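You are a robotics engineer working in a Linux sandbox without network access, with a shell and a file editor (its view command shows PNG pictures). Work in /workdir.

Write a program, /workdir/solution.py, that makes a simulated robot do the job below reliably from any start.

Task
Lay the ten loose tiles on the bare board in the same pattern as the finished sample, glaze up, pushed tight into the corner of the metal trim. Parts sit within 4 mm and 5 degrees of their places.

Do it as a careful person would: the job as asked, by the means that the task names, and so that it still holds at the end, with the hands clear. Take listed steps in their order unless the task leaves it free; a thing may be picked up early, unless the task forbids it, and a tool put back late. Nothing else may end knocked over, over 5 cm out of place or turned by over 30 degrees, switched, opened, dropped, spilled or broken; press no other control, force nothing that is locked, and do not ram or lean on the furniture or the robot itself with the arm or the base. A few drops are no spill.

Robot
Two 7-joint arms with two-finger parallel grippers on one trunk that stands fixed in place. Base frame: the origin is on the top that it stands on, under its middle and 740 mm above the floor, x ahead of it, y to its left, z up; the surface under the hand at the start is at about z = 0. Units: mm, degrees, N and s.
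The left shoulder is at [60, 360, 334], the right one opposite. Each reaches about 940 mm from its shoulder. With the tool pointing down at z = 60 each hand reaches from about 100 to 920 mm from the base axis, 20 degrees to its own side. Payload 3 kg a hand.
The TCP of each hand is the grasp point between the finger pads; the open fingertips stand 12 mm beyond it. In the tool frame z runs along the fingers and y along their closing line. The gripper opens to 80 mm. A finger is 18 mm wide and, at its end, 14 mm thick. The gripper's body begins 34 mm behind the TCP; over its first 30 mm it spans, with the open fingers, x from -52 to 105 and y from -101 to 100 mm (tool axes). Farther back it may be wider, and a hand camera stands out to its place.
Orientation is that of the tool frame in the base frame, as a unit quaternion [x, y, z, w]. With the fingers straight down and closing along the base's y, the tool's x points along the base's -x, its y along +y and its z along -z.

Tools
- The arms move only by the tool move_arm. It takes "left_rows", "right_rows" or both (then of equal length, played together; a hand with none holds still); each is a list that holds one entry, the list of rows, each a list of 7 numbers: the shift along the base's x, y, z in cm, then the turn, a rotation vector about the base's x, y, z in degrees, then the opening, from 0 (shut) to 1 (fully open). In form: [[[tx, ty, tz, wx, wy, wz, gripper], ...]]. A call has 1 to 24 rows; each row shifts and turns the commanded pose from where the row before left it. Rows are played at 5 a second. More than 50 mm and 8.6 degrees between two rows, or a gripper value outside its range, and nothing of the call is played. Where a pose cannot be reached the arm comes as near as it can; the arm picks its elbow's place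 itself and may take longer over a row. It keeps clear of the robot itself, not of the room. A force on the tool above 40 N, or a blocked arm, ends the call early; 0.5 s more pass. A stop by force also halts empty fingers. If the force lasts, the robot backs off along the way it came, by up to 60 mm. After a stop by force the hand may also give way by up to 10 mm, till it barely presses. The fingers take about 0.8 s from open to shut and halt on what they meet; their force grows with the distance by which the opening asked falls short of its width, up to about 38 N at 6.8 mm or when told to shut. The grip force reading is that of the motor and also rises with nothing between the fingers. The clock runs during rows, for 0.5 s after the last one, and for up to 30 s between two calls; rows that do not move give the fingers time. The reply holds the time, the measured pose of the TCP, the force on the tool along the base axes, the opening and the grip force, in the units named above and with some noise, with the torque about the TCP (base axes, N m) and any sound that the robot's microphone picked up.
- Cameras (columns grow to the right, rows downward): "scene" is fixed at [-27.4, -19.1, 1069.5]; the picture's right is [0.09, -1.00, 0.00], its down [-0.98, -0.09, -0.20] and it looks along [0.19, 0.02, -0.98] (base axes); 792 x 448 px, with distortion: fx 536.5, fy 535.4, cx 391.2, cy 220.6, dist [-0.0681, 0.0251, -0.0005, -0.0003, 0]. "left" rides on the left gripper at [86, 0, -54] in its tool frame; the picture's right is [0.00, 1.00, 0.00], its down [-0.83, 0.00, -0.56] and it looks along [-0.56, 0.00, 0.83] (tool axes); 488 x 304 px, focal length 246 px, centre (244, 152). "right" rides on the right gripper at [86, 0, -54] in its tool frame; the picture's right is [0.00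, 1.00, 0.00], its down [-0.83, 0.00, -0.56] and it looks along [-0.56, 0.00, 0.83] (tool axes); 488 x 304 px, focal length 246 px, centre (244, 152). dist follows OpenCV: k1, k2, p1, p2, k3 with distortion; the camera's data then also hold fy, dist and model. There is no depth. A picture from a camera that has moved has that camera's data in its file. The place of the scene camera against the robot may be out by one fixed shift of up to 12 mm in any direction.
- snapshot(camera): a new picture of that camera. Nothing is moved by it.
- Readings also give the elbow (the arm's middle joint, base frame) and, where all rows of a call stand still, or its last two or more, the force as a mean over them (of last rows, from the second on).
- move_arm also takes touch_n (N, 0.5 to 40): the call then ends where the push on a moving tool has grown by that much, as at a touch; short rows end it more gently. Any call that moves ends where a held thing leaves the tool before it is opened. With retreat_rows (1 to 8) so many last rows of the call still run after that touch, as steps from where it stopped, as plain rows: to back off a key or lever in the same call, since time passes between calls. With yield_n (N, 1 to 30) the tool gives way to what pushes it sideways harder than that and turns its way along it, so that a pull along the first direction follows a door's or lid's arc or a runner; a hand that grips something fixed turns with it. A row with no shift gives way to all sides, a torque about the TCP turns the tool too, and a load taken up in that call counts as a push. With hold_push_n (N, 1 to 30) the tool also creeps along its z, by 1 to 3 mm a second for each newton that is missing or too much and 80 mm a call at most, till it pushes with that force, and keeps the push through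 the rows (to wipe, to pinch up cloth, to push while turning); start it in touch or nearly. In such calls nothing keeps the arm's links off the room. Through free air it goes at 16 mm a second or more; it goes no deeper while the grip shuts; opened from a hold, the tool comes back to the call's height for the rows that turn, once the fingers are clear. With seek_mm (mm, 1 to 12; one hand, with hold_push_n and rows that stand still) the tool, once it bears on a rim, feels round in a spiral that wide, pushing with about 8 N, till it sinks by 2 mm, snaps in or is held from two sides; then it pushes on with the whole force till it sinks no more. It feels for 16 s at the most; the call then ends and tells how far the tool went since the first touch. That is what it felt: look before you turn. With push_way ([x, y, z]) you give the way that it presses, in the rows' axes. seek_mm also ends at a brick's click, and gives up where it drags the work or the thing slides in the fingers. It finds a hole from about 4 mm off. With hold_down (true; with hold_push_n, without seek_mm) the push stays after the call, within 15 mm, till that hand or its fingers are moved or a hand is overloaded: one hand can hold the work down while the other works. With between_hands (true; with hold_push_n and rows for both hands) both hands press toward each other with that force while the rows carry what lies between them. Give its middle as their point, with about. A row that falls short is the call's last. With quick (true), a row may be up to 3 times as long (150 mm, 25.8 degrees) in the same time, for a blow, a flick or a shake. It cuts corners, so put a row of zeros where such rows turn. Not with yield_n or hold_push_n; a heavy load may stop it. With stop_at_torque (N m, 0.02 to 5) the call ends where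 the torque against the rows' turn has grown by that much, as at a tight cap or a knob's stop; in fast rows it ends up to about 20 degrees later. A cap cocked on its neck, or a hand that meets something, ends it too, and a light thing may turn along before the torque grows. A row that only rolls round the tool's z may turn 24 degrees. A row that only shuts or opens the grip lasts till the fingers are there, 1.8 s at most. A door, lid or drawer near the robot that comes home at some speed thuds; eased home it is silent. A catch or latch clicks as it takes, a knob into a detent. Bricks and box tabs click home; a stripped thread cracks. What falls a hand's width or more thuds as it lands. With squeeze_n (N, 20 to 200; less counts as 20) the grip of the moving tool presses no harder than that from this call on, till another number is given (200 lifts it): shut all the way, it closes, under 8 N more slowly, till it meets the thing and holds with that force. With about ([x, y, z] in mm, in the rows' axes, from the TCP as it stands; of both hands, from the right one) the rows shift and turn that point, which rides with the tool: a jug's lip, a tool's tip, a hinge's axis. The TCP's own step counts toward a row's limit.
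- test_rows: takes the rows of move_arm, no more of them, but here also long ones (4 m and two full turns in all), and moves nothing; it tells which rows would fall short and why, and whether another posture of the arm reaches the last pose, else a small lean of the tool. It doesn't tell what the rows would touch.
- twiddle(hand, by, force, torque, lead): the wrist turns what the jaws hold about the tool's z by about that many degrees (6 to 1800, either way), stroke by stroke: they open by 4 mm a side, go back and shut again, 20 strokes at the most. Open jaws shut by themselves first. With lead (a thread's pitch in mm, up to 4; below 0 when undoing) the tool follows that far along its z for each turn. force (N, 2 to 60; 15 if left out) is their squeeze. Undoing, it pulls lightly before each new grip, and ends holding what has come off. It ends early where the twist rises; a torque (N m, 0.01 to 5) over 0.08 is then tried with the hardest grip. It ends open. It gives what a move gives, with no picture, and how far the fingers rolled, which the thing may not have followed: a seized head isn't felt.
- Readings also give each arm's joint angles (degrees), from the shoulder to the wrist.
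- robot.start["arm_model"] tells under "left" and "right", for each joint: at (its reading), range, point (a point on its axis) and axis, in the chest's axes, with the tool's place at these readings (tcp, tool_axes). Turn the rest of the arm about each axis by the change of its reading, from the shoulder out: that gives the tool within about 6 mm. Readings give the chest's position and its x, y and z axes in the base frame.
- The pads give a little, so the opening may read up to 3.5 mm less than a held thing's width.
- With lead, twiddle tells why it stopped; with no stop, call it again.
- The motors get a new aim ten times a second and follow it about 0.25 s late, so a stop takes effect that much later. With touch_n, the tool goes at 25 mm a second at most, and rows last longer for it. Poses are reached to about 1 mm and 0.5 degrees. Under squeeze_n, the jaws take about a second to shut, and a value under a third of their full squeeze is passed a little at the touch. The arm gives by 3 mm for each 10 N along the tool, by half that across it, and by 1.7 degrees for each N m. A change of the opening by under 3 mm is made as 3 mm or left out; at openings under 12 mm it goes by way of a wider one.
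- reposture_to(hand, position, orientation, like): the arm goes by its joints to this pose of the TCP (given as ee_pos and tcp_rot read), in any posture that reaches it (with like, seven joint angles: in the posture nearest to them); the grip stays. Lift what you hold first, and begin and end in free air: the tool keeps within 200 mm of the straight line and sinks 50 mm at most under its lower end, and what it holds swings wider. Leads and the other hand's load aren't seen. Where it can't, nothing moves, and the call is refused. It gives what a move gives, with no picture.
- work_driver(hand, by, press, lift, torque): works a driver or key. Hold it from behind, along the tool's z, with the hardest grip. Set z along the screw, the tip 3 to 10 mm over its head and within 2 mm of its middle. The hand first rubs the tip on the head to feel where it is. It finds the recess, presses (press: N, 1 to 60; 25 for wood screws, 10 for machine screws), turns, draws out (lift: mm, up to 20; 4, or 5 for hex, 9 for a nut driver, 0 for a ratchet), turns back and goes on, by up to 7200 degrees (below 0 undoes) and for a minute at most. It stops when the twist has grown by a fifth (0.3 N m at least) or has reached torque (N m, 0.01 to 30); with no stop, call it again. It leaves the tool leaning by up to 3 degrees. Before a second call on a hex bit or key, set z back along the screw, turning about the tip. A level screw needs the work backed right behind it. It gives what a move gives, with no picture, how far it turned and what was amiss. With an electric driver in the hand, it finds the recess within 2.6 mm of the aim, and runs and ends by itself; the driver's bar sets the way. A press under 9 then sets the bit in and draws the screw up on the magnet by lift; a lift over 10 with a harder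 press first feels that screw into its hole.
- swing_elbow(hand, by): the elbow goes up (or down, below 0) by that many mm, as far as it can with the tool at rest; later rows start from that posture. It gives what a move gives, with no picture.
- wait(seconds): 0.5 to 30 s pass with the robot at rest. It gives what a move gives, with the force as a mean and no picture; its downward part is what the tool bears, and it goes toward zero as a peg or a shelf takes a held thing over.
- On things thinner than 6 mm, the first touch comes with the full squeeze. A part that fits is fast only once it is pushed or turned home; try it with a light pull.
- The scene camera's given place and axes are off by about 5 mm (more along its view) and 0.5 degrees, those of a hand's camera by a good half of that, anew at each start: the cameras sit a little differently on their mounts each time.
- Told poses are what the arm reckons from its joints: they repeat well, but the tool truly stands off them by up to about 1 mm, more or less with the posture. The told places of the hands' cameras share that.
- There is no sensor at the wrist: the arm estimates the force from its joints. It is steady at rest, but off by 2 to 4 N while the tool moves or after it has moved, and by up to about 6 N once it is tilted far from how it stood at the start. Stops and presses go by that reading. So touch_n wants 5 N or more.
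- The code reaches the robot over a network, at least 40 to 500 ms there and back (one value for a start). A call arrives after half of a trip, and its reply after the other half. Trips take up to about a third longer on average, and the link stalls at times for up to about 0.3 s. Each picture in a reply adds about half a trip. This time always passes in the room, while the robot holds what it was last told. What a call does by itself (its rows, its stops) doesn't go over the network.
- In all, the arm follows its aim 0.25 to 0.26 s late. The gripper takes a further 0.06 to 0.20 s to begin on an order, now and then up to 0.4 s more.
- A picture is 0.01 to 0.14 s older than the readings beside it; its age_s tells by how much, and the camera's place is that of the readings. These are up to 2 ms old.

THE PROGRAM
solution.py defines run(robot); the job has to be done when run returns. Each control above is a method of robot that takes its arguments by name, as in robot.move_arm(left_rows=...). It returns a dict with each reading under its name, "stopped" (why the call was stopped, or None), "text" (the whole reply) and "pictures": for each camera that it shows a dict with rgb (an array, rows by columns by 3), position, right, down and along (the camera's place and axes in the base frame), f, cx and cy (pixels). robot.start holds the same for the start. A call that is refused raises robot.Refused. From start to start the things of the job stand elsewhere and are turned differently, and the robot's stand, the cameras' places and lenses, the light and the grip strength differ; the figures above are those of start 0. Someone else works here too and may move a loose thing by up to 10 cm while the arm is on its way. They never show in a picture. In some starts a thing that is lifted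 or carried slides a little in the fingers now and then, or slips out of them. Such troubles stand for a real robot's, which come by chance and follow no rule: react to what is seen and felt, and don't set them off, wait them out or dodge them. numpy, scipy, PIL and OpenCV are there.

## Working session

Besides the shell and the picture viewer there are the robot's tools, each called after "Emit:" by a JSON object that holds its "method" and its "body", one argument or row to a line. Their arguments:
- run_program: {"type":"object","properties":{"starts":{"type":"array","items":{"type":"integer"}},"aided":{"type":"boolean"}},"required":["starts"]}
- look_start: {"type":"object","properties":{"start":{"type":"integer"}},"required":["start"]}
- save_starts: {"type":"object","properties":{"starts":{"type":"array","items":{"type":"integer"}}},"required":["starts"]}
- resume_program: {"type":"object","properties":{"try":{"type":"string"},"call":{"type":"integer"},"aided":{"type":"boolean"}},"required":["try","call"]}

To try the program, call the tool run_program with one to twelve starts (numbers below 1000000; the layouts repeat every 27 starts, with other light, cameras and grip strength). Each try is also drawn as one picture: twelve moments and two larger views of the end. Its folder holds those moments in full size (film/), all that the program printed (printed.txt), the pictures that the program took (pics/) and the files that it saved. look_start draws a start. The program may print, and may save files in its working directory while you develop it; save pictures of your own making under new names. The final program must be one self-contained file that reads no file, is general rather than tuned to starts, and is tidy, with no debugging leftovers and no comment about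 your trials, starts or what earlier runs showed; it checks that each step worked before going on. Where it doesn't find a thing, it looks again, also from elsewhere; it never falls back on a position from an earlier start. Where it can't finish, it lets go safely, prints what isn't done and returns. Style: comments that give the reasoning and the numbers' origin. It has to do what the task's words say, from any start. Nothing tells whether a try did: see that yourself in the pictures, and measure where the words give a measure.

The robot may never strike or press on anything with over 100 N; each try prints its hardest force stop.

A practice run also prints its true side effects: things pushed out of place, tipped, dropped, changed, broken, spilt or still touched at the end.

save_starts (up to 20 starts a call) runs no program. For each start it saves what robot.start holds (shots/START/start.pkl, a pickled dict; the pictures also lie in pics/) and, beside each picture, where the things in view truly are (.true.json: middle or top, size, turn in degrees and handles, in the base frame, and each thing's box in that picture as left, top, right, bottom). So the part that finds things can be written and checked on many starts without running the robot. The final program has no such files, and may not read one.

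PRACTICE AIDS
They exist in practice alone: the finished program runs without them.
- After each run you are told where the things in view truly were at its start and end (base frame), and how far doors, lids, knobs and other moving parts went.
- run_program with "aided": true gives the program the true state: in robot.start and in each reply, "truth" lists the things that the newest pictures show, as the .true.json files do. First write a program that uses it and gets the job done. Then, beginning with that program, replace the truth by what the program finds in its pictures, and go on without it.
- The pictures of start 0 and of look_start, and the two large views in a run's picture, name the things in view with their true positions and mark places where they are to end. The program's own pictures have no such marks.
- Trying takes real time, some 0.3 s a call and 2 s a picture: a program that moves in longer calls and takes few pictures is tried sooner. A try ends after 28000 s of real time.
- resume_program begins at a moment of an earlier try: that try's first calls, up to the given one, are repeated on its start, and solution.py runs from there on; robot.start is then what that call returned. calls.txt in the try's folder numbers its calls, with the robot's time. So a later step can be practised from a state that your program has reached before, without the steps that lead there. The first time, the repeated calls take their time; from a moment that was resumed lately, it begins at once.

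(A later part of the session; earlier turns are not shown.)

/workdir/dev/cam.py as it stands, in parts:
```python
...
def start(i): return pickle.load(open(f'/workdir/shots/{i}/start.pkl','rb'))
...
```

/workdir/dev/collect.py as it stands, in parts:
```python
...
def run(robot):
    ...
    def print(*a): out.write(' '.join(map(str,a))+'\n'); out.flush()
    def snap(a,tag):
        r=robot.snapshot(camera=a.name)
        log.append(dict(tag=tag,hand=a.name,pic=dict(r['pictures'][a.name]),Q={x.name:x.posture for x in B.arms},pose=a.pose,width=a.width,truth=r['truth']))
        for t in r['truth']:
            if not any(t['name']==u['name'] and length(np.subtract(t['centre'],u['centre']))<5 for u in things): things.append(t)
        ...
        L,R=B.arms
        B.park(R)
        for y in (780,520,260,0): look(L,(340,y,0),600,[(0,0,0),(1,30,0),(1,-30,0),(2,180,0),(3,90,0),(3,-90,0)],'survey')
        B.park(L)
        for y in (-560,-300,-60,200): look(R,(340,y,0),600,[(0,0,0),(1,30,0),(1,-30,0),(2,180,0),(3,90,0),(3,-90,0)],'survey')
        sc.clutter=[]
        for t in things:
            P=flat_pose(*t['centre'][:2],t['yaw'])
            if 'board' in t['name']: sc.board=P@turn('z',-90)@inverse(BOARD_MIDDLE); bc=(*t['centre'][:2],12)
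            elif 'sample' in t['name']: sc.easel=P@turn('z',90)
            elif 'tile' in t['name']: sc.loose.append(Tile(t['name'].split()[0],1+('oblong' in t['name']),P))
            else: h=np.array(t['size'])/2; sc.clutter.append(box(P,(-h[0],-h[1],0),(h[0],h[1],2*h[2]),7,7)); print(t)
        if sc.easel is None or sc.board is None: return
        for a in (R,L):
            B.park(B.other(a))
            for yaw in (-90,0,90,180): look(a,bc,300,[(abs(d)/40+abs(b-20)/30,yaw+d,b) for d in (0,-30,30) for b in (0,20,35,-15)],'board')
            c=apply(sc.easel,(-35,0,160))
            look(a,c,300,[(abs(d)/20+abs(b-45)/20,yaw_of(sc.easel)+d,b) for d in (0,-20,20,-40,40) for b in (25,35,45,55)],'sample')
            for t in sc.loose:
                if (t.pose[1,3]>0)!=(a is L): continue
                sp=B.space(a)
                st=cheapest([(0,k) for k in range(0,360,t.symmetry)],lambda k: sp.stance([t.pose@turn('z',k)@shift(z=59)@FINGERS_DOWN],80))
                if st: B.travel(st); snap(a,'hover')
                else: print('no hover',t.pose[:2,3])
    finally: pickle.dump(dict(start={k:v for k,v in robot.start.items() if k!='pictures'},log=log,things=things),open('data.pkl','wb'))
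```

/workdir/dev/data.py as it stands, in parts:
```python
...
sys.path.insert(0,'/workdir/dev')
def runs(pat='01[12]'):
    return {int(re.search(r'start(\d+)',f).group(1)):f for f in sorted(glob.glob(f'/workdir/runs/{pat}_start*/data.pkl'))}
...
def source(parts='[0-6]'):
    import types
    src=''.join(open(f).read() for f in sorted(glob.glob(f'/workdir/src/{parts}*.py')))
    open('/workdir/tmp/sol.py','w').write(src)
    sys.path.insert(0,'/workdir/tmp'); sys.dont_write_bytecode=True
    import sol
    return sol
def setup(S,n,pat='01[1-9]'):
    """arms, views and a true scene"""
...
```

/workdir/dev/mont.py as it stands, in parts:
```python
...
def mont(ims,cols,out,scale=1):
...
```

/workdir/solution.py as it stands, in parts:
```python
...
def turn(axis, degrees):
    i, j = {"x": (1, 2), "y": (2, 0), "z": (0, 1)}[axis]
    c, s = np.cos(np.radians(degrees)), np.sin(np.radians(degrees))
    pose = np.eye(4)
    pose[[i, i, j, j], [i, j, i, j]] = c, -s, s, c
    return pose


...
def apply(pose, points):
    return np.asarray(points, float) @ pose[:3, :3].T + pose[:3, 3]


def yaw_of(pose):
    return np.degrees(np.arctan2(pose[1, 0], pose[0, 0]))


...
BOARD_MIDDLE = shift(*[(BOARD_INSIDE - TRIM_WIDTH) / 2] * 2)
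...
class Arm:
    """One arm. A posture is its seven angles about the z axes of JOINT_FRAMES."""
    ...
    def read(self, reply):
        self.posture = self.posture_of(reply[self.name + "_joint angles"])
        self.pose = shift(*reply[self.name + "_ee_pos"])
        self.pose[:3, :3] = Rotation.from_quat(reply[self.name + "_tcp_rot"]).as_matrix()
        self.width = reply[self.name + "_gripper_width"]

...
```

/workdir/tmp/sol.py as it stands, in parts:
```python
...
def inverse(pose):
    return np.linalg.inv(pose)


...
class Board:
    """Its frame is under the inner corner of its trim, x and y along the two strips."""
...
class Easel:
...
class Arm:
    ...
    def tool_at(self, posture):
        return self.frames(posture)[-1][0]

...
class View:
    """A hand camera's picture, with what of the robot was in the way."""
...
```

View /workdir/tmp/a.png

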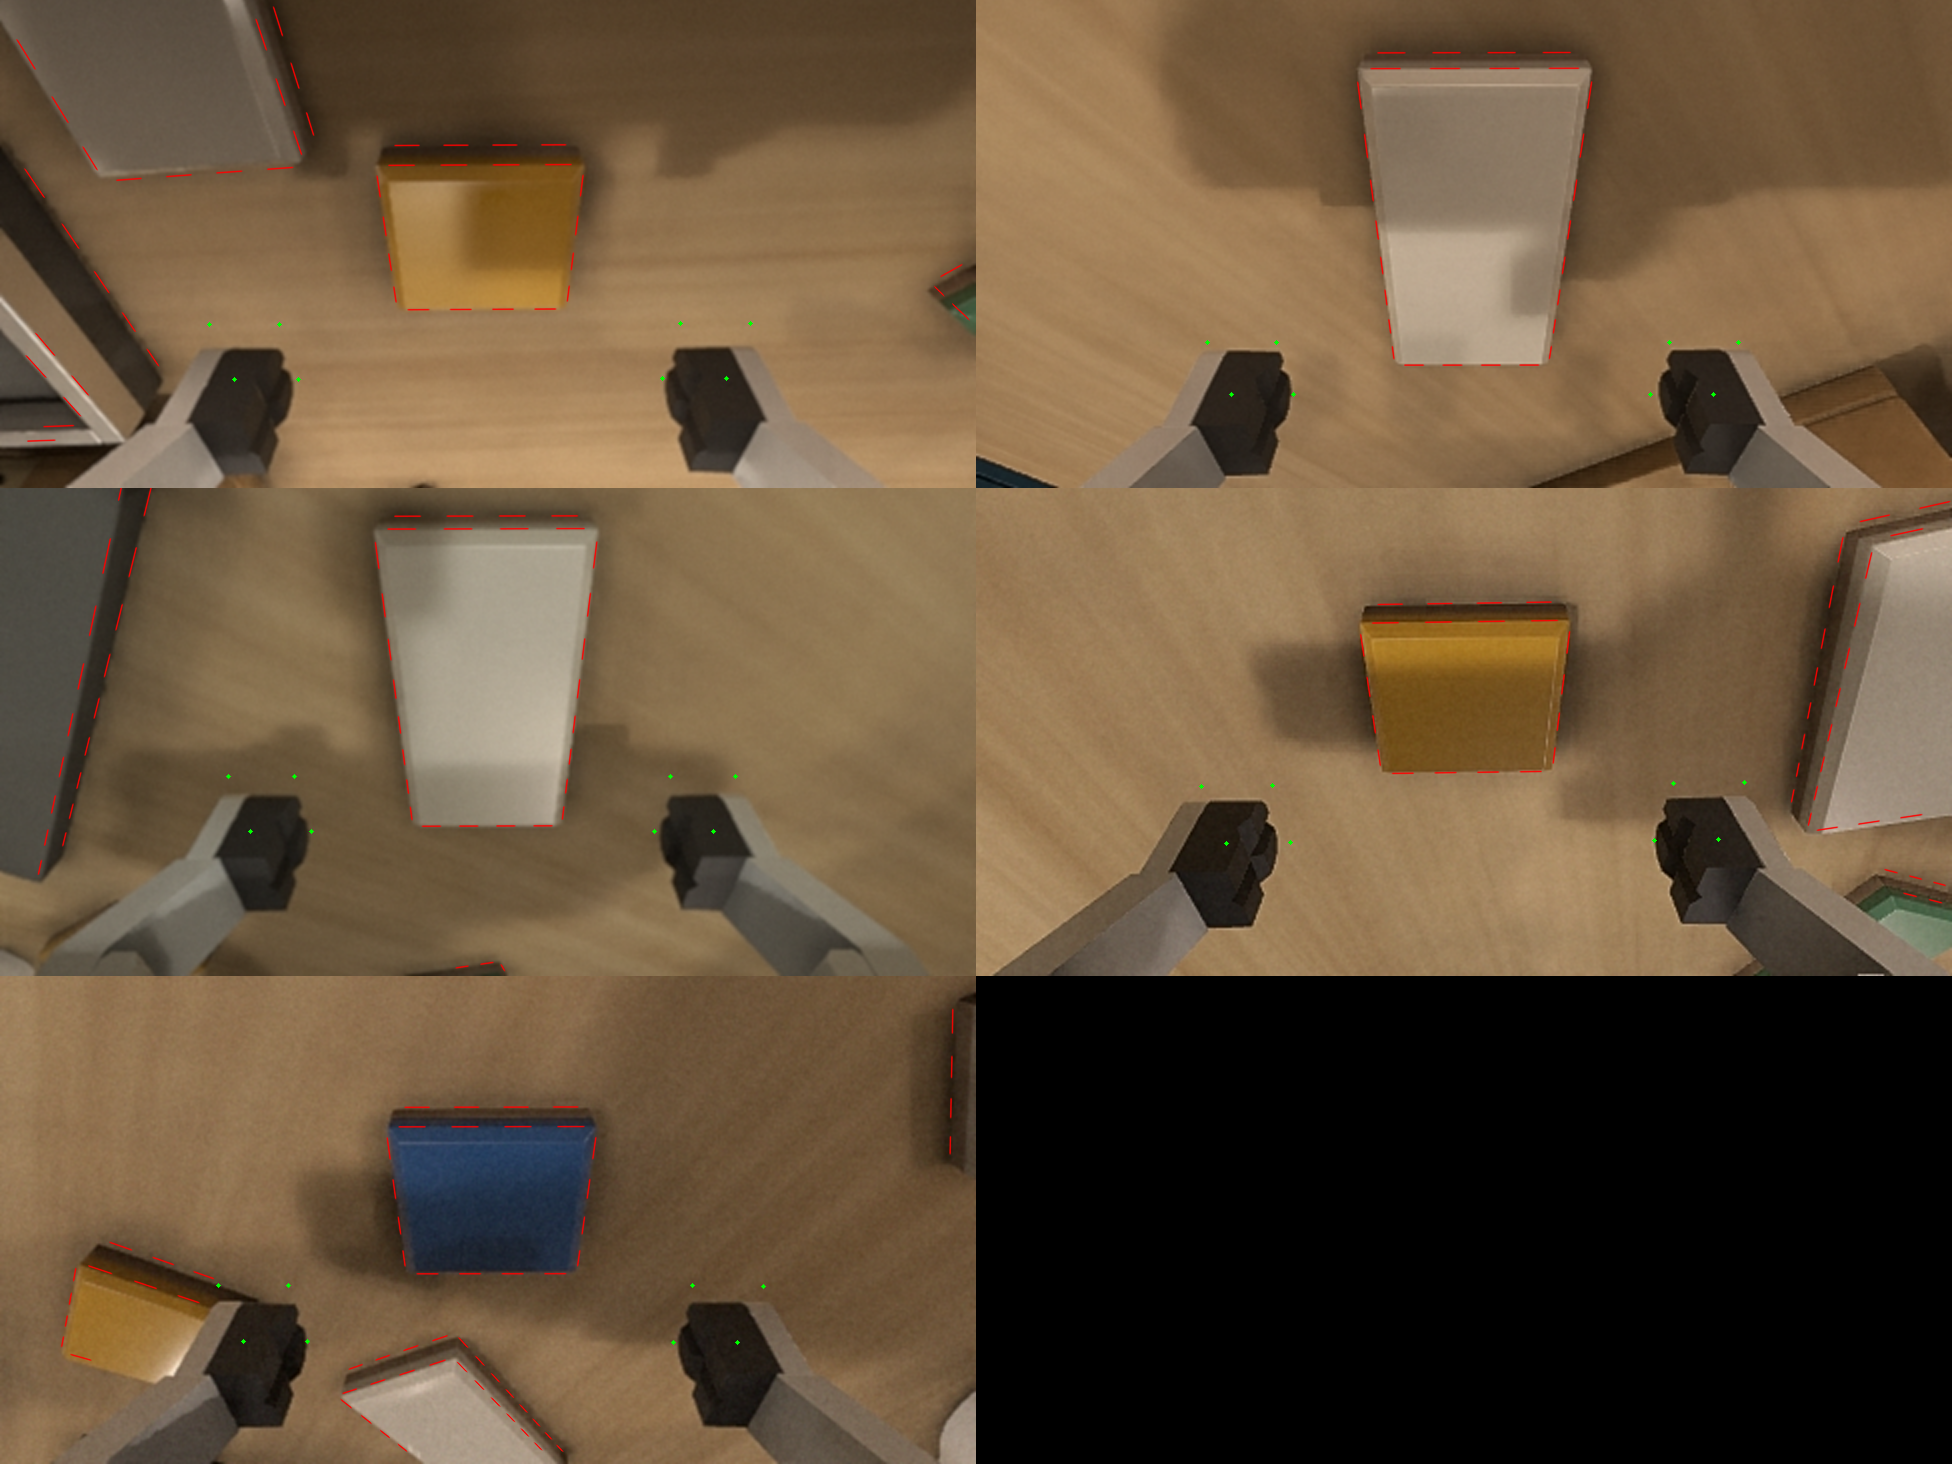

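```bash
cd /workdir && cat > tmp/t2.py <<'E'
import sys; sys.path.insert(0,'dev')
from data import *; from mont import mont
S=source('[0-5]')
import numpy as np, cv2
np.set_printoptions(precision=2,suppress=True,linewidth=150)
for n in (0,109,113,115):
    d,arms,views,sc=setup(S,n)
    for a in arms.values():
        T=np.array([np.r_[(S.inverse(v.tool)@v.told)[:3,3],np.degrees((S.inverse(v.tool)@v.told)[:3,2])] for v in views if v.arm is a])
        print(n,a.name,T.mean(0),T.std(0))
ims=[]
for n,k in ((115,4),(111,5)):
    d,arms,views,sc=setup(S,n); v=views[k]
    im=(255*(v.rgb[200:304,90:190,::-1]/255)**.55).astype(np.uint8); im=cv2.resize(im,None,fx=8,fy=8,interpolation=cv2.INTER_CUBIC)
    for g in range(0,100,10):
        cv2.putText(im,str(90+g),(g*8+4,12),0,.4,(0,0,255)); cv2.putText(im,str(200+g),(0,g*8+4),0,.4,(0,0,255))
        for h in range(0,104,10): cv2.circle(im,(g*8+4,h*8+4),1,(0,0,255),-1)
    ims.append(im)
mont(ims,2,'tmp/a.png')
E
python3 tmp/t2.py
```

```text
0 left [ 86.04   0.1  -54.87 -32.21  -0.02  47.39] [0.73 0.67 0.26 0.08 0.11 0.05]
0 right [ 86.62   0.01 -54.68 -32.19   0.    47.4 ] [0.83 0.74 0.38 0.1  0.08 0.07]
109 left [ 86.38  -0.22 -54.62 -32.21  -0.03  47.39] [0.52 0.72 0.32 0.06 0.08 0.04]
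109 right [ 86.48   0.5  -54.7  -32.18  -0.04  47.4 ] [0.71 0.94 0.37 0.04 0.06 0.03]
113 left [ 86.19  -0.07 -54.89 -32.23   0.    47.37] [0.8  0.67 0.43 0.04 0.05 0.02]
113 right [ 87.11   0.07 -54.45 -32.2    0.04  47.39] [1.14 0.73 0.53 0.02 0.05 0.01]
115 left [ 86.16  -0.1  -54.69 -32.23  -0.03  47.37] [0.54 0.75 0.18 0.04 0.03 0.02]
115 right [ 86.58   0.32 -54.68 -32.22  -0.01  47.38] [0.91 0.86 0.36 0.05 0.07 0.03]
```

View /workdir/tmp/a.png

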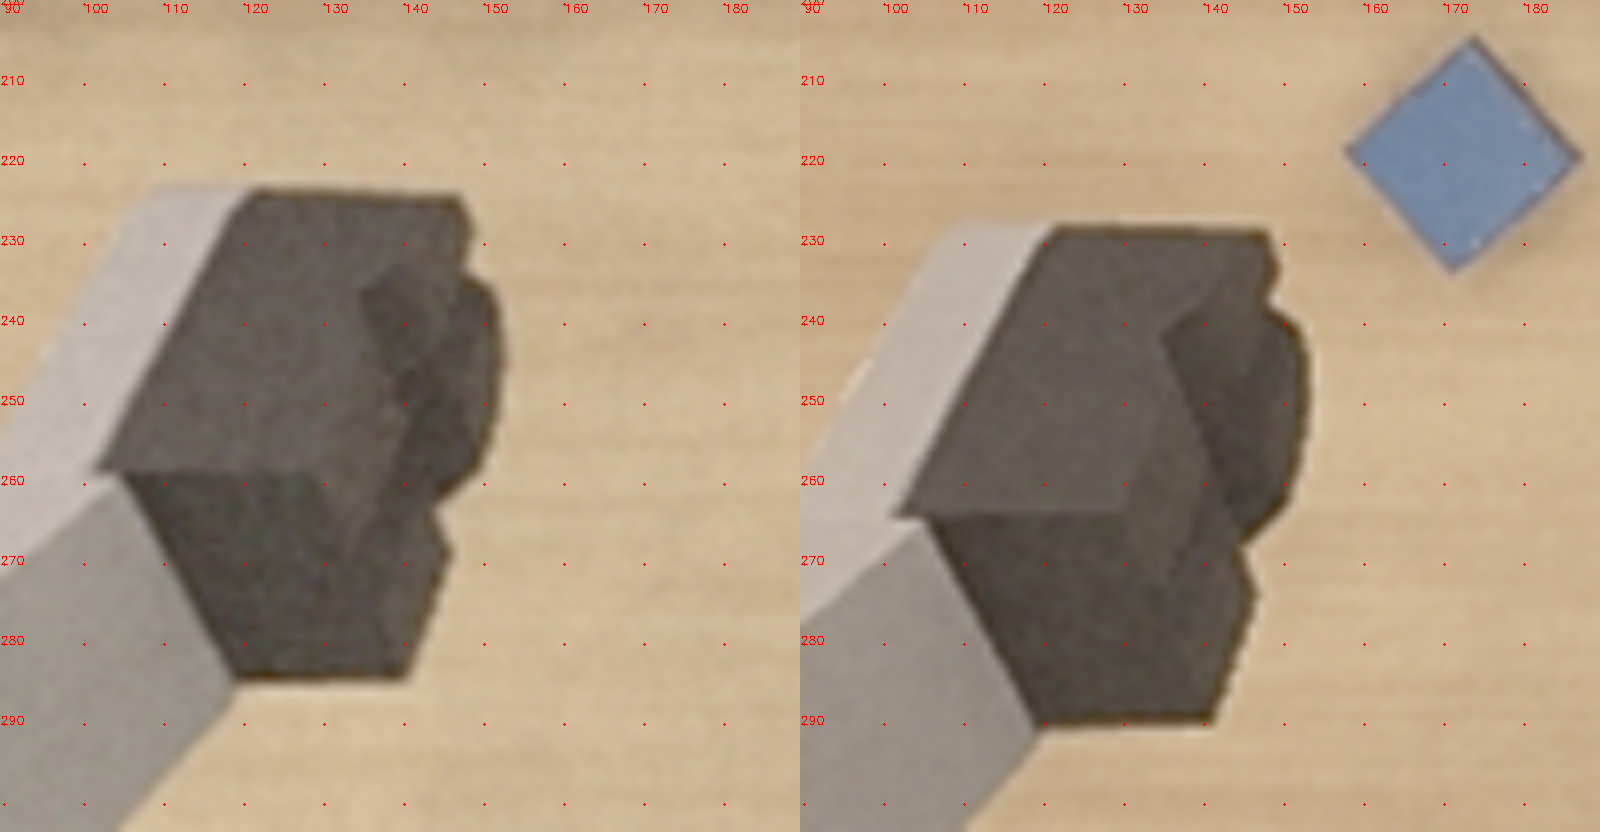

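```bash
cd /workdir && python3 - <<'E'
s=open('dev/collect.py').read()
s=s.replace("        r=robot.snapshot(camera=a.name)\n","        w=robot.wait(seconds=0.5)\n        for x in B.arms: x.read(w)\n        r=robot.snapshot(camera=a.name)\n")
s=s.replace("sc.board=P@turn('z',-90)@inverse(BOARD_MIDDLE)","sc.board=Board(P@turn('z',-90)@inverse(BOARD_MIDDLE))").replace("sc.easel=P@turn('z',90)","sc.easel=Easel(P@turn('z',90))").replace("apply(sc.easel,","apply(sc.easel.pose,").replace("yaw_of(sc.easel)","yaw_of(sc.easel.pose)")
open('dev/collect.py','w').write(s)
import sys; sys.path.insert(0,'dev')
from data import *; from cam import start
S=source('[0-5]'); import numpy as np
for i in (0,1,2):
    s=start(i)
    for h in S.HANDS:
        a=S.Arm(h,s); v=S.View(s['pictures'][h],a,np.zeros((0,4))); T=S.inverse(v.tool)@v.told; print(T[:3,3].round(2),np.degrees(np.arctan2(T[0,2],T[2,2])).round(2),end='; ')
E
cat src/00*.py src/10*.py src/20*.py src/30*.py src/50*.py dev/collect.py > solution.py
```

```text
[ 85.1   0.2 -55. ] -34.26; [ 87.2  -0.5 -55.1] -34.22; [ 86.8   0.4 -54.6] -34.27; [ 84.99  -0.7  -54.87] -34.21; [ 86.3   0.9 -54.6] -34.24; [ 85.8  -1.4 -54.8] -34.3; 
```

Emit:
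{"method": "run_program", "body": {
  "starts": [120,122,123,124,125,126,127,128,129,130,131,132],
  "aided": true
}}

```text
start 120: the program ran to its end; ended at 139 s after 93 calls; force stops 0; side effects: none; picture: runs/013_start120/film.png
truly, at the start (base frame, mm): bare backer board middle [291.0, -106.0, 12.0], turned -94.0 degrees; yellow square tile middle [487.0, -374.0, 6.0], turned -40.0 degrees; white oblong tile middle [352.0, 67.0, 6.0], turned -12.0 degrees; white oblong tile middle [304.0, -408.0, 6.0], turned -12.0 degrees; blue square tile middle [466.0, 154.0, 6.0], turned -150.0 degrees; blue square tile middle [169.0, -520.0, 6.0], turned 161.0 degrees; green oblong tile middle [189.0, 269.0, 6.0], turned -179.0 degrees; green oblong tile middle [346.0, -284.0, 6.0], turned -8.0 degrees; green oblong tile middle [182.0, 101.0, 6.0], turned 167.0 degrees; yellow square tile middle [293.0, 246.0, 6.0], turned 81.0 degrees; white oblong tile middle [100.0, -181.0, 6.0], turned 86.0 degrees; tile sample middle [593.0, -117.0, 127.0], turned -104.0 degrees
truly, at the end (base frame, mm): bare backer board middle [291.0, -106.0, 12.0], turned -94.0 degrees; yellow square tile middle [487.0, -374.0, 6.0], turned -40.0 degrees; white oblong tile middle [352.0, 67.0, 6.0], turned -12.0 degrees; white oblong tile middle [323.0, -487.0, 6.0], turned -10.0 degrees; blue square tile middle [466.0, 154.0, 6.0], turned -150.0 degrees; green oblong tile middle [189.0, 269.0, 6.0], turned -179.0 degrees; green oblong tile middle [346.0, -284.0, 6.0], turned -8.0 degrees; green oblong tile middle [182.0, 101.0, 6.0], turned 167.0 degrees; yellow square tile middle [293.0, 246.0, 6.0], turned 81.0 degrees; white oblong tile middle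 [100.0, -181.0, 6.0], turned 86.0 degrees

start 122: the program ran to its end; ended at 160 s after 94 calls; force stops 0; side effects: none; picture: runs/013_start122/film.png
truly, at the start (base frame, mm): bare backer board middle [306.0, 151.0, 12.0], turned -179.0 degrees; yellow square tile middle [486.0, -32.0, 6.0], turned -64.0 degrees; white oblong tile middle [276.0, 373.0, 6.0], turned 3.0 degrees; white oblong tile middle [408.0, -261.0, 6.0], turned -90.0 degrees; blue square tile middle [383.0, 328.0, 6.0], turned -166.0 degrees; blue square tile middle [116.0, -14.0, 6.0], turned -9.0 degrees; green oblong tile middle [397.0, 564.0, 6.0], turned 129.0 degrees; green oblong tile middle [350.0, -85.0, 6.0], turned -35.0 degrees; yellow square tile middle [457.0, 457.0, 6.0], turned 65.0 degrees; white oblong tile middle [205.0, -243.0, 6.0], turned -179.0 degrees; tile sample middle [559.0, 250.0, 127.0], turned -97.0 degrees
truly, at the end (base frame, mm): bare backer board middle [306.0, 151.0, 12.0], turned -179.0 degrees; yellow square tile middle [486.0, -32.0, 6.0], turned -64.0 degrees; white oblong tile middle [276.0, 373.0, 6.0], turned 3.0 degrees; white oblong tile middle [408.0, -261.0, 6.0], turned -90.0 degrees; blue square tile middle [383.0, 328.0, 6.0], turned -166.0 degrees; blue square tile middle [116.0, -14.0, 6.0], turned -9.0 degrees; green oblong tile middle [397.0, 564.0, 6.0], turned 129.0 degrees; green oblong tile middle [350.0, -85.0, 6.0], turned -35.0 degrees; green oblong tile middle [214.0, 547.0, 6.0], turned 62.0 degrees; yellow square tile middle [457.0, 457.0, 6.0], turned 65.0 degrees; white oblong tile middle [205.0, -243.0, 6.0], turned -179.0 degrees; tile sample middle [559.0, 250.0, 127.0], turned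 -97.0 degrees

start 123: the program ran to its end; ended at 171 s after 93 calls; force stops 0; side effects: none; picture: runs/013_start123/film.png
truly, at the start (base frame, mm): bare backer board middle [245.0, -131.0, 12.0], turned -86.0 degrees; yellow square tile middle [522.0, -237.0, 6.0], turned 150.0 degrees; white oblong tile middle [327.0, 76.0, 6.0], turned 126.0 degrees; white oblong tile middle [354.0, -403.0, 6.0], turned 95.0 degrees; blue square tile middle [185.0, 74.0, 6.0], turned 85.0 degrees; blue square tile middle [501.0, -379.0, 6.0], turned 146.0 degrees; green oblong tile middle [271.0, 302.0, 6.0], turned -88.0 degrees; green oblong tile middle [241.0, -302.0, 6.0], turned 9.0 degrees; green oblong tile middle [125.0, 178.0, 6.0], turned 3.0 degrees; yellow square tile middle [371.0, 256.0, 6.0], turned -155.0 degrees; white oblong tile middle [199.0, -560.0, 6.0], turned 44.0 degrees; tile sample middle [581.0, -42.0, 127.0], turned -86.0 degrees
truly, at the end (base frame, mm): bare backer board middle [245.0, -131.0, 12.0], turned -86.0 degrees; yellow square tile middle [522.0, -237.0, 6.0], turned 150.0 degrees; white oblong tile middle [327.0, 76.0, 6.0], turned 126.0 degrees; white oblong tile middle [354.0, -403.0, 6.0], turned 95.0 degrees; blue square tile middle [185.0, 74.0, 6.0], turned 85.0 degrees; blue square tile middle [501.0, -379.0, 6.0], turned 146.0 degrees; green oblong tile middle [271.0, 302.0, 6.0], turned -88.0 degrees; green oblong tile middle [241.0, -302.0, 6.0], turned 9.0 degrees; green oblong tile middle [125.0, 178.0, 6.0], turned 3.0 degrees; yellow square tile middle [371.0, 256.0, 6.0], turned -155.0 degrees; tile sample middle [581.0, -42.0, 127.0], turned -86.0 degrees

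start 124: the program ran to its end; ended at 200 s after 93 calls; force stops 0; side effects: none; picture: runs/013_start124/film.png
truly, at the start (base frame, mm): bare backer board middle [297.0, 474.0, 12.0], turned -94.0 degrees; yellow square tile middle [516.0, 228.0, 6.0], turned -67.0 degrees; white oblong tile middle [365.0, 796.0, 6.0], turned 79.0 degrees; white oblong tile middle [271.0, 199.0, 6.0], turned -1.0 degrees; blue square tile middle [348.0, 669.0, 6.0], turned -145.0 degrees; blue square tile middle [123.0, 191.0, 6.0], turned 84.0 degrees; green oblong tile middle [484.0, 758.0, 6.0], turned 123.0 degrees; green oblong tile middle [371.0, 278.0, 6.0], turned 6.0 degrees; green oblong tile middle [193.0, 792.0, 6.0], turned -21.0 degrees; yellow square tile middle [109.0, 566.0, 6.0], turned -40.0 degrees; white oblong tile middle [428.0, 63.0, 6.0], turned 122.0 degrees; tile sample middle [605.0, 501.0, 127.0], turned -98.0 degrees; red wing handle middle [370.0, -80.0, 13.0], turned -82.0 degrees; blue wing handle middle [420.0, -190.0, 13.0], turned -82.0 degrees; valve actuator middle [340.0, -170.0, 28.0], turned -90.0 degrees
truly, at the end (base frame, mm): bare backer board middle [297.0, 474.0, 12.0], turned -94.0 degrees; yellow square tile middle [516.0, 228.0, 6.0], turned -67.0 degrees; white oblong tile middle [365.0, 796.0, 6.0], turned 79.0 degrees; white oblong tile middle [271.0, 199.0, 6.0], turned -1.0 degrees; blue square tile middle [348.0, 669.0, 6.0], turned -145.0 degrees; blue square tile middle [123.0, 191.0, 6.0], turned 84.0 degrees; green oblong tile middle [484.0, 758.0, 6.0], turned 123.0 degrees; green oblong tile middle [371.0, 278.0, 6.0], turned 6.0 degrees; green oblong tile middle [193.0, 792.0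, 6.0], turned -21.0 degrees; yellow square tile middle [109.0, 566.0, 6.0], turned -40.0 degrees; white oblong tile middle [428.0, 63.0, 6.0], turned 122.0 degrees; red wing handle middle [370.0, -80.0, 13.0], turned -82.0 degrees; valve actuator middle [270.0, -105.0, 28.0], turned -90.0 degrees; valve actuator middle [340.0, -170.0, 28.0], turned -90.0 degrees; valve actuator middle [250.0, -190.0, 28.0], turned -90.0 degrees

start 125: the program ran to its end; ended at 43 s after 30 calls; force stops 0; side effects: none; picture: runs/013_start125/film.png
truly, at the start (base frame, mm): bare backer board middle [275.0, 455.0, 12.0], turned -85.0 degrees; yellow square tile middle [335.0, 287.0, 6.0], turned 3.0 degrees; white oblong tile middle [189.0, 652.0, 6.0], turned -59.0 degrees; white oblong tile middle [581.0, 323.0, 6.0], turned 21.0 degrees; blue square tile middle [479.0, 881.0, 6.0], turned 27.0 degrees; blue square tile middle [489.0, 188.0, 6.0], turned 170.0 degrees; green oblong tile middle [444.0, 679.0, 6.0], turned 90.0 degrees; green oblong tile middle [213.0, 254.0, 6.0], turned 6.0 degrees; green oblong tile middle [173.0, 810.0, 6.0], turned 51.0 degrees; yellow square tile middle [299.0, 862.0, 6.0], turned 68.0 degrees; white oblong tile middle [198.0, 108.0, 6.0], turned 102.0 degrees
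truly, at the end (base frame, mm): bare backer board middle [275.0, 455.0, 12.0], turned -85.0 degrees; yellow square tile middle [335.0, 287.0, 6.0], turned 3.0 degrees; white oblong tile middle [189.0, 652.0, 6.0], turned -59.0 degrees; white oblong tile middle [581.0, 323.0, 6.0], turned 21.0 degrees; blue square tile middle [479.0, 881.0, 6.0], turned 27.0 degrees; blue square tile middle [489.0, 188.0, 6.0], turned 170.0 degrees; green oblong tile middle [444.0, 679.0, 6.0], turned 90.0 degrees; green oblong tile middle [213.0, 254.0, 6.0], turned 6.0 degrees; green oblong tile middle [173.0, 810.0, 6.0], turned 51.0 degrees; yellow square tile middle [299.0, 862.0, 6.0], turned 68.0 degrees; white oblong tile middle [198.0, 108.0, 6.0], turned 102.0 degrees

start 126: the program crashed; ended at 159 s after 93 calls; force stops 0; side effects: none; picture: runs/013_start126/film.png
truly, at the start (base frame, mm): bare backer board middle [270.0, -154.0, 12.0], turned -95.0 degrees; yellow square tile middle [355.0, -330.0, 6.0], turned -1.0 degrees; white oblong tile middle [448.0, 149.0, 6.0], turned -65.0 degrees; white oblong tile middle [240.0, -347.0, 6.0], turned 30.0 degrees; blue square tile middle [306.0, 80.0, 6.0], turned -148.0 degrees; blue square tile middle [533.0, -291.0, 6.0], turned -82.0 degrees; green oblong tile middle [287.0, 332.0, 6.0], turned 8.0 degrees; green oblong tile middle [257.0, -476.0, 6.0], turned -23.0 degrees; green oblong tile middle [172.0, 21.0, 6.0], turned 7.0 degrees; yellow square tile middle [61.0, 93.0, 6.0], turned -103.0 degrees; white oblong tile middle [468.0, -412.0, 6.0], turned 79.0 degrees; tile sample middle [581.0, -89.0, 127.0], turned -109.0 degrees
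truly, at the end (base frame, mm): bare backer board middle [270.0, -154.0, 12.0], turned -95.0 degrees; yellow square tile middle [355.0, -330.0, 6.0], turned -1.0 degrees; white oblong tile middle [448.0, 149.0, 6.0], turned -65.0 degrees; white oblong tile middle [240.0, -347.0, 6.0], turned 30.0 degrees; blue square tile middle [306.0, 80.0, 6.0], turned -148.0 degrees; blue square tile middle [533.0, -291.0, 6.0], turned -82.0 degrees; green oblong tile middle [257.0, -476.0, 6.0], turned -23.0 degrees; green oblong tile middle [172.0, 21.0, 6.0], turned 7.0 degrees; yellow square tile middle [61.0, 93.0, 6.0], turned -103.0 degrees; white oblong tile middle [468.0, -412.0, 6.0], turned 79.0 degrees; tile sample middle [581.0, -89.0, 127.0], turned -109.0 degrees
Traceback (most recent call last):
  File "solution.py", line 772, in run
    if st: B.travel(st); snap(a,'hover')
           ~~~~~~~~^^^^
  File "solution.py", line 716, in travel
    raise Trouble(f"no clear way for the {arm.name} arm")
<run_path>.Trouble: no clear way for the left arm

start 127: the program ran to its end; ended at 160 s after 95 calls; force stops 0; side effects: none; picture: runs/013_start127/film.png
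truly, at the start (base frame, mm): bare backer board middle [191.0, -13.0, 12.0], turned -175.0 degrees; yellow square tile middle [299.0, -237.0, 6.0], turned 107.0 degrees; white oblong tile middle [254.0, 169.0, 6.0], turned 4.0 degrees; white oblong tile middle [395.0, -224.0, 6.0], turned -81.0 degrees; blue square tile middle [375.0, 119.0, 6.0], turned -73.0 degrees; blue square tile middle [402.0, 19.0, 6.0], turned 110.0 degrees; green oblong tile middle [389.0, 281.0, 6.0], turned 36.0 degrees; green oblong tile middle [170.0, -233.0, 6.0], turned 22.0 degrees; green oblong tile middle [216.0, 287.0, 6.0], turned -15.0 degrees; yellow square tile middle [452.0, 396.0, 6.0], turned -63.0 degrees; white oblong tile middle [247.0, -422.0, 6.0], turned -1.0 degrees; tile sample middle [597.0, -19.0, 127.0], turned -85.0 degrees
truly, at the end (base frame, mm): bare backer board middle [191.0, -13.0, 12.0], turned -175.0 degrees; yellow square tile middle [299.0, -237.0, 6.0], turned 107.0 degrees; white oblong tile middle [254.0, 169.0, 6.0], turned 4.0 degrees; white oblong tile middle [395.0, -224.0, 6.0], turned -81.0 degrees; blue square tile middle [375.0, 119.0, 6.0], turned -73.0 degrees; blue square tile middle [402.0, 19.0, 6.0], turned 110.0 degrees; green oblong tile middle [389.0, 281.0, 6.0], turned 36.0 degrees; green oblong tile middle [170.0, -233.0, 6.0], turned 22.0 degrees; green oblong tile middle [216.0, 287.0, 6.0], turned -15.0 degrees; yellow square tile middle [452.0, 396.0, 6.0], turned -63.0 degrees; white oblong tile middle [247.0, -422.0, 6.0], turned -1.0 degrees; tile sample middle [597.0, -19.0, 127.0], turned -85.0 degrees

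start 128: the program ran to its end; ended at 192 s after 92 calls; force stops 0; side effects: none; picture: runs/013_start128/film.png
truly, at the start (base frame, mm): bare backer board middle [253.0, 81.0, 12.0], turned -91.0 degrees; yellow square tile middle [527.0, -218.0, 6.0], turned 104.0 degrees; white oblong tile middle [271.0, 252.0, 6.0], turned -13.0 degrees; white oblong tile middle [379.0, -110.0, 6.0], turned -48.0 degrees; blue square tile middle [513.0, 365.0, 6.0], turned 34.0 degrees; blue square tile middle [189.0, -174.0, 6.0], turned -107.0 degrees; green oblong tile middle [288.0, 366.0, 6.0], turned -60.0 degrees; green oblong tile middle [207.0, -98.0, 6.0], turned -2.0 degrees; green oblong tile middle [423.0, 252.0, 6.0], turned -83.0 degrees; yellow square tile middle [394.0, 465.0, 6.0], turned 81.0 degrees; white oblong tile middle [210.0, -329.0, 6.0], turned 92.0 degrees; tile sample middle [605.0, 100.0, 127.0], turned -77.0 degrees
truly, at the end (base frame, mm): bare backer board middle [253.0, 81.0, 12.0], turned -91.0 degrees; yellow square tile middle [527.0, -218.0, 6.0], turned 104.0 degrees; white oblong tile middle [379.0, -110.0, 6.0], turned -48.0 degrees; blue square tile middle [513.0, 365.0, 6.0], turned 34.0 degrees; blue square tile middle [189.0, -174.0, 6.0], turned -107.0 degrees; green oblong tile middle [288.0, 366.0, 6.0], turned -60.0 degrees; green oblong tile middle [207.0, -98.0, 6.0], turned -2.0 degrees; green oblong tile middle [423.0, 252.0, 6.0], turned -83.0 degrees; yellow square tile middle [394.0, 465.0, 6.0], turned 81.0 degrees; white oblong tile middle [210.0, -329.0, 6.0], turned 92.0 degrees; tile sample middle [605.0, 100.0, 127.0], turned -77.0 degrees

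start 129: the program ran to its end; ended at 161 s after 87 calls; force stops 0; side effects: none; picture: runs/013_start129/film.png
truly, at the start (base frame, mm): bare backer board middle [283.0, 478.0, 12.0], turned -90.0 degrees; yellow square tile middle [362.0, 281.0, 6.0], turned 20.0 degrees; white oblong tile middle [549.0, 703.0, 6.0], turned 96.0 degrees; white oblong tile middle [133.0, 178.0, 6.0], turned 24.0 degrees; blue square tile middle [320.0, 657.0, 6.0], turned -128.0 degrees; blue square tile middle [167.0, 26.0, 6.0], turned 178.0 degrees; green oblong tile middle [419.0, 793.0, 6.0], turned 52.0 degrees; green oblong tile middle [248.0, 282.0, 6.0], turned -18.0 degrees; green oblong tile middle [210.0, 772.0, 6.0], turned -16.0 degrees; yellow square tile middle [154.0, 662.0, 6.0], turned -48.0 degrees; white oblong tile middle [446.0, 168.0, 6.0], turned -48.0 degrees; tile sample middle [610.0, 467.0, 127.0], turned -99.0 degrees; red wing handle middle [370.0, -80.0, 13.0], turned -82.0 degrees; blue wing handle middle [420.0, -190.0, 13.0], turned -82.0 degrees; valve actuator middle [340.0, -170.0, 28.0], turned -90.0 degrees
truly, at the end (base frame, mm): bare backer board middle [283.0, 478.0, 12.0], turned -90.0 degrees; yellow square tile middle [362.0, 281.0, 6.0], turned 20.0 degrees; white oblong tile middle [549.0, 703.0, 6.0], turned 96.0 degrees; white oblong tile middle [133.0, 178.0, 6.0], turned 24.0 degrees; blue square tile middle [320.0, 657.0, 6.0], turned -128.0 degrees; blue square tile middle [167.0, 26.0, 6.0], turned 178.0 degrees; green oblong tile middle [419.0, 793.0, 6.0], turned 52.0 degrees; green oblong tile middle [248.0, 282.0, 6.0], turned -18.0 degrees; green oblong tile middle [210.0, 772.0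, 6.0], turned -16.0 degrees; yellow square tile middle [154.0, 662.0, 6.0], turned -48.0 degrees; white oblong tile middle [446.0, 168.0, 6.0], turned -48.0 degrees; red wing handle middle [370.0, -80.0, 13.0], turned -82.0 degrees; valve actuator middle [270.0, -105.0, 28.0], turned -90.0 degrees; tile sample middle [610.0, 467.0, 127.0], turned -99.0 degrees; valve actuator middle [340.0, -170.0, 28.0], turned -90.0 degrees; blue wing handle middle [420.0, -190.0, 13.0], turned -82.0 degrees

start 130: the program ran to its end; ended at 161 s after 94 calls; force stops 0; side effects: none; picture: runs/013_start130/film.png
truly, at the start (base frame, mm): bare backer board middle [236.0, -13.0, 12.0], turned -12.0 degrees; yellow square tile middle [600.0, -301.0, 6.0], turned 166.0 degrees; white oblong tile middle [276.0, 421.0, 6.0], turned 10.0 degrees; white oblong tile middle [219.0, -347.0, 6.0], turned -18.0 degrees; blue square tile middle [421.0, 175.0, 6.0], turned -153.0 degrees; blue square tile middle [440.0, -158.0, 6.0], turned -14.0 degrees; green oblong tile middle [433.0, 322.0, 6.0], turned 180.0 degrees; green oblong tile middle [306.0, -218.0, 6.0], turned -21.0 degrees; green oblong tile middle [313.0, 201.0, 6.0], turned -29.0 degrees; yellow square tile middle [193.0, 318.0, 6.0], turned 55.0 degrees; white oblong tile middle [452.0, -480.0, 6.0], turned -34.0 degrees; tile sample middle [601.0, 21.0, 127.0], turned -87.0 degrees
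truly, at the end (base frame, mm): bare backer board middle [236.0, -13.0, 12.0], turned -12.0 degrees; yellow square tile middle [600.0, -301.0, 6.0], turned 166.0 degrees; white oblong tile middle [276.0, 421.0, 6.0], turned 10.0 degrees; white oblong tile middle [219.0, -347.0, 6.0], turned -18.0 degrees; blue square tile middle [421.0, 175.0, 6.0], turned -153.0 degrees; blue square tile middle [440.0, -158.0, 6.0], turned -14.0 degrees; green oblong tile middle [433.0, 322.0, 6.0], turned 180.0 degrees; green oblong tile middle [306.0, -218.0, 6.0], turned -21.0 degrees; green oblong tile middle [313.0, 201.0, 6.0], turned -29.0 degrees; yellow square tile middle [193.0, 318.0, 6.0], turned 55.0 degrees; white oblong tile middle [452.0, -480.0, 6.0], turned -34.0 degrees; tile sample middle [601.0, 21.0, 127.0], turned -87.0 degrees

start 131: the program ran to its end; ended at 171 s after 101 calls; force stops 0; side effects: none; picture: runs/013_start131/film.png
truly, at the start (base frame, mm): bare backer board middle [283.0, 378.0, 12.0], turned -90.0 degrees; yellow square tile middle [429.0, 203.0, 6.0], turned 42.0 degrees; white oblong tile middle [405.0, 847.0, 6.0], turned -141.0 degrees; white oblong tile middle [389.0, 53.0, 6.0], turned 21.0 degrees; blue square tile middle [350.0, 593.0, 6.0], turned -162.0 degrees; blue square tile middle [222.0, -58.0, 6.0], turned 146.0 degrees; green oblong tile middle [113.0, 714.0, 6.0], turned -11.0 degrees; green oblong tile middle [225.0, 190.0, 6.0], turned 18.0 degrees; green oblong tile middle [176.0, 589.0, 6.0], turned 79.0 degrees; yellow square tile middle [447.0, 615.0, 6.0], turned -158.0 degrees; white oblong tile middle [229.0, 74.0, 6.0], turned 159.0 degrees; tile sample middle [609.0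, 416.0, 127.0], turned -99.0 degrees
truly, at the end (base frame, mm): bare backer board middle [283.0, 378.0, 12.0], turned -90.0 degrees; yellow square tile middle [429.0, 203.0, 6.0], turned 42.0 degrees; white oblong tile middle [405.0, 847.0, 6.0], turned -141.0 degrees; white oblong tile middle [389.0, 53.0, 6.0], turned 21.0 degrees; blue square tile middle [350.0, 593.0, 6.0], turned -162.0 degrees; blue square tile middle [222.0, -58.0, 6.0], turned 146.0 degrees; green oblong tile middle [113.0, 714.0, 6.0], turned -11.0 degrees; green oblong tile middle [225.0, 190.0, 6.0], turned 18.0 degrees; green oblong tile middle [176.0, 589.0, 6.0], turned 79.0 degrees; yellow square tile middle [447.0, 615.0, 6.0], turned -158.0 degrees; white oblong tile middle [229.0, 74.0, 6.0], turned 159.0 degrees; blue wing handle middle [420.0, -290.0, 13.0], turned -82.0 degrees

start 132: the program ran to its end; ended at 169 s after 98 calls; force stops 0; side effects: none; picture: runs/013_start132/film.png
truly, at the start (base frame, mm): bare backer board middle [206.0, -112.0, 12.0], turned 178.0 degrees; yellow square tile middle [429.0, -118.0, 6.0], turned 112.0 degrees; white oblong tile middle [271.0, 91.0, 6.0], turned -166.0 degrees; white oblong tile middle [242.0, -297.0, 6.0], turned 3.0 degrees; blue square tile middle [370.0, 209.0, 6.0], turned 71.0 degrees; blue square tile middle [528.0, -273.0, 6.0], turned -144.0 degrees; green oblong tile middle [286.0, 352.0, 6.0], turned 87.0 degrees; green oblong tile middle [379.0, -243.0, 6.0], turned -94.0 degrees; green oblong tile middle [56.0, 148.0, 6.0], turned -135.0 degrees; yellow square tile middle [432.0, 36.0, 6.0], turned -90.0 degrees; white oblong tile middle [359.0, -438.0, 6.0], turned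 -48.0 degrees; tile sample middle [616.0, -76.0, 127.0], turned -84.0 degrees
truly, at the end (base frame, mm): bare backer board middle [206.0, -112.0, 12.0], turned 178.0 degrees; yellow square tile middle [429.0, -118.0, 6.0], turned 112.0 degrees; white oblong tile middle [271.0, 91.0, 6.0], turned -166.0 degrees; white oblong tile middle [242.0, -297.0, 6.0], turned 3.0 degrees; blue square tile middle [370.0, 209.0, 6.0], turned 71.0 degrees; blue square tile middle [528.0, -273.0, 6.0], turned -144.0 degrees; green oblong tile middle [379.0, -243.0, 6.0], turned -94.0 degrees; green oblong tile middle [56.0, 148.0, 6.0], turned -135.0 degrees; yellow square tile middle [432.0, 36.0, 6.0], turned -90.0 degrees; white oblong tile middle [359.0, -438.0, 6.0], turned -48.0 degrees; tile sample middle [616.0, -76.0, 127.0], turned -84.0 degrees
```

```bash
cd /workdir && sed -i "s/def runs(pat='01\[12\]')/def runs(pat='01[123]')/" dev/data.py && cat > tmp/t2.py <<'E'
import sys; sys.path.insert(0,'dev')
from data import *; from mont import mont
S=source('[0-5]')
import numpy as np, cv2
np.set_printoptions(precision=2,suppress=True,linewidth=150)
for n in (120,):
    d,arms,views,sc=setup(S,n)
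    for a in arms.values():
        for v,l in zip(views,d['log']):
            if v.arm is a:
                T=S.inverse(v.tool)@v.told; F=a.tool_at(l['Q'][a.name])
                print(a.name,v.tag,v.tool[:3,3].round(),T[:3,3],np.degrees(T[:3,2]),'world',v.tool[:3,:3]@(T[:3,3]-(86,0,-54.8)),'fk',(S.inverse(F)@v.told)[:3,3])
E
python3 tmp/t2.py
```

```text
left survey [381. 780. 507.] [ 86.32  -0.94 -54.64] [-32.19  -0.05  47.4 ] world [-0.35 -0.94  0.04] fk [ 87.14  -0.77 -54.5 ]
left survey [381. 520. 507.] [ 86.63  -0.81 -54.49] [-32.24   0.02  47.36] world [-0.7  -0.81  0.1 ] fk [ 86.51  -0.73 -54.6 ]
left survey [381. 260. 506.] [ 86.51  -1.2  -54.75] [-32.2    0.    47.39] world [-0.45 -1.2   0.24] fk [ 86.85  -0.67 -54.93]
left survey [381.  -0. 507.] [ 86.18  -0.73 -54.61] [-32.25   0.05  47.36] world [-0.25 -0.73 -0.06] fk [ 86.43  -0.83 -54.4 ]
left board [291. -73. 221.] [ 85.34   0.21 -55.03] [-32.21  -0.01  47.39] world [ 0.2  -0.7   0.06] fk [ 85.67  -0.34 -54.85]
left board [ 258. -106.  220.] [ 86.33  -0.78 -54.74] [-32.25  -0.04  47.36] world [-0.34 -0.78  0.02] fk [ 86.82  -0.88 -54.78]
left board [ 307. -134.  220.] [ 87.22   0.39 -54.46] [-32.24   0.04  47.37] world [ 0.29 -1.29 -0.03] fk [ 87.56   0.43 -54.85]
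left board [ 324. -106.  221.] [ 86.5    1.07 -54.59] [-32.28  -0.01  47.34] world [ 0.54 -1.07 -0.08] fk [ 85.96   0.8  -54.62]
left sample [445. -80. 336.] [ 85.78  -0.87 -54.98] [-32.23   0.02  47.37] world [-0.04 -0.89  0.22] fk [ 86.23  -0.91 -55.  ]
left hover [352.  67.  59.] [ 85.9   -0.67 -54.68] [-32.15  -0.    47.42] world [-0.04 -0.68 -0.12] fk [ 85.74  -0.96 -54.72]
left hover [466. 154.  58.] [ 85.69   0.54 -55.03] [-32.17   0.03  47.41] world [ 0.01 -0.62  0.23] fk [ 85.4    0.89 -55.02]
left hover [182. 101.  59.] [ 86.41   0.82 -54.54] [-32.22  -0.11  47.38] world [ 0.22 -0.89 -0.26] fk [ 86.15   0.74 -54.78]
left hover [293. 246.  59.] [ 86.37   0.85 -54.86] [-32.18  -0.05  47.41] world [ 0.24 -0.9   0.06] fk [ 86.38   1.01 -55.05]
right survey [ 380. -561.  507.] [ 87.     1.36 -54.44] [-32.28  -0.03  47.34] world [-1.03  1.36  0.27] fk [ 86.86   0.7  -54.42]
right survey [ 381. -301.  507.] [ 86.74   1.35 -54.33] [-32.19   0.04  47.4 ] world [-0.88  1.34  0.02] fk [ 86.45   1.08 -54.28]
right survey [380. -61. 507.] [ 86.6    1.32 -54.67] [-32.25   0.04  47.36] world [-0.58  1.32  0.22] fk [ 86.88   1.39 -54.58]
right survey [375. 179. 507.] [ 87.39   0.86 -53.9 ] [-32.28  -0.06  47.34] world [-1.01  1.57  0.04] fk [ 87.62   0.7  -54.48]
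right board [275. -78. 220.] [ 87.61   0.32 -54.56] [-32.27  -0.06  47.34] world [-0.53  1.56  0.16] fk [ 87.51   0.6  -55.13]
right board [ 258. -107.  221.] [ 86.59   1.11 -54.98] [-32.21   0.02  47.39] world [-0.52  1.11  0.31] fk [ 86.79   1.14 -55.02]
right board [ 291. -139.  220.] [ 85.05   0.36 -55.1 ] [-32.17  -0.01  47.41] world [-0.35  1.    0.06] fk [ 84.91   0.17 -55.17]
right board [ 323. -107.  220.] [ 86.24  -1.3  -55.01] [-32.23  -0.03  47.37] world [0.19 1.3  0.26] fk [ 86.12  -1.03 -54.63]
right sample [444. -81. 335.] [ 86.61   1.36 -55.13] [-32.26  -0.07  47.35] world [-0.32  1.48  0.21] fk [ 86.39   0.74 -55.14]
right hover [ 487. -374.   59.] [ 86.98   0.57 -54.96] [-32.17   0.06  47.41] world [-0.39  1.06  0.16] fk [ 86.83   1.05 -55.27]
right hover [ 304. -409.   59.] [ 85.59  -1.08 -54.77] [-32.18   0.01  47.4 ] world [-0.18  1.14 -0.02] fk [ 85.91  -0.73 -55.12]
right hover [ 170. -520.   59.] [ 85.72  -0.99 -54.56] [-32.21  -0.01  47.38] world [ 0.06  1.03 -0.24] fk [ 85.46  -1.   -54.65]
right hover [ 346. -284.   59.] [ 86.62   0.95 -54.85] [-32.2    0.01  47.39] world [-0.47  1.03  0.04] fk [ 86.59   1.17 -54.92]
right hover [ 101. -181.   59.] [ 87.33  -0.55 -54.67] [-32.13   0.03  47.44] world [-0.46  1.36 -0.14] fk [ 87.04  -0.45 -54.67]
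```

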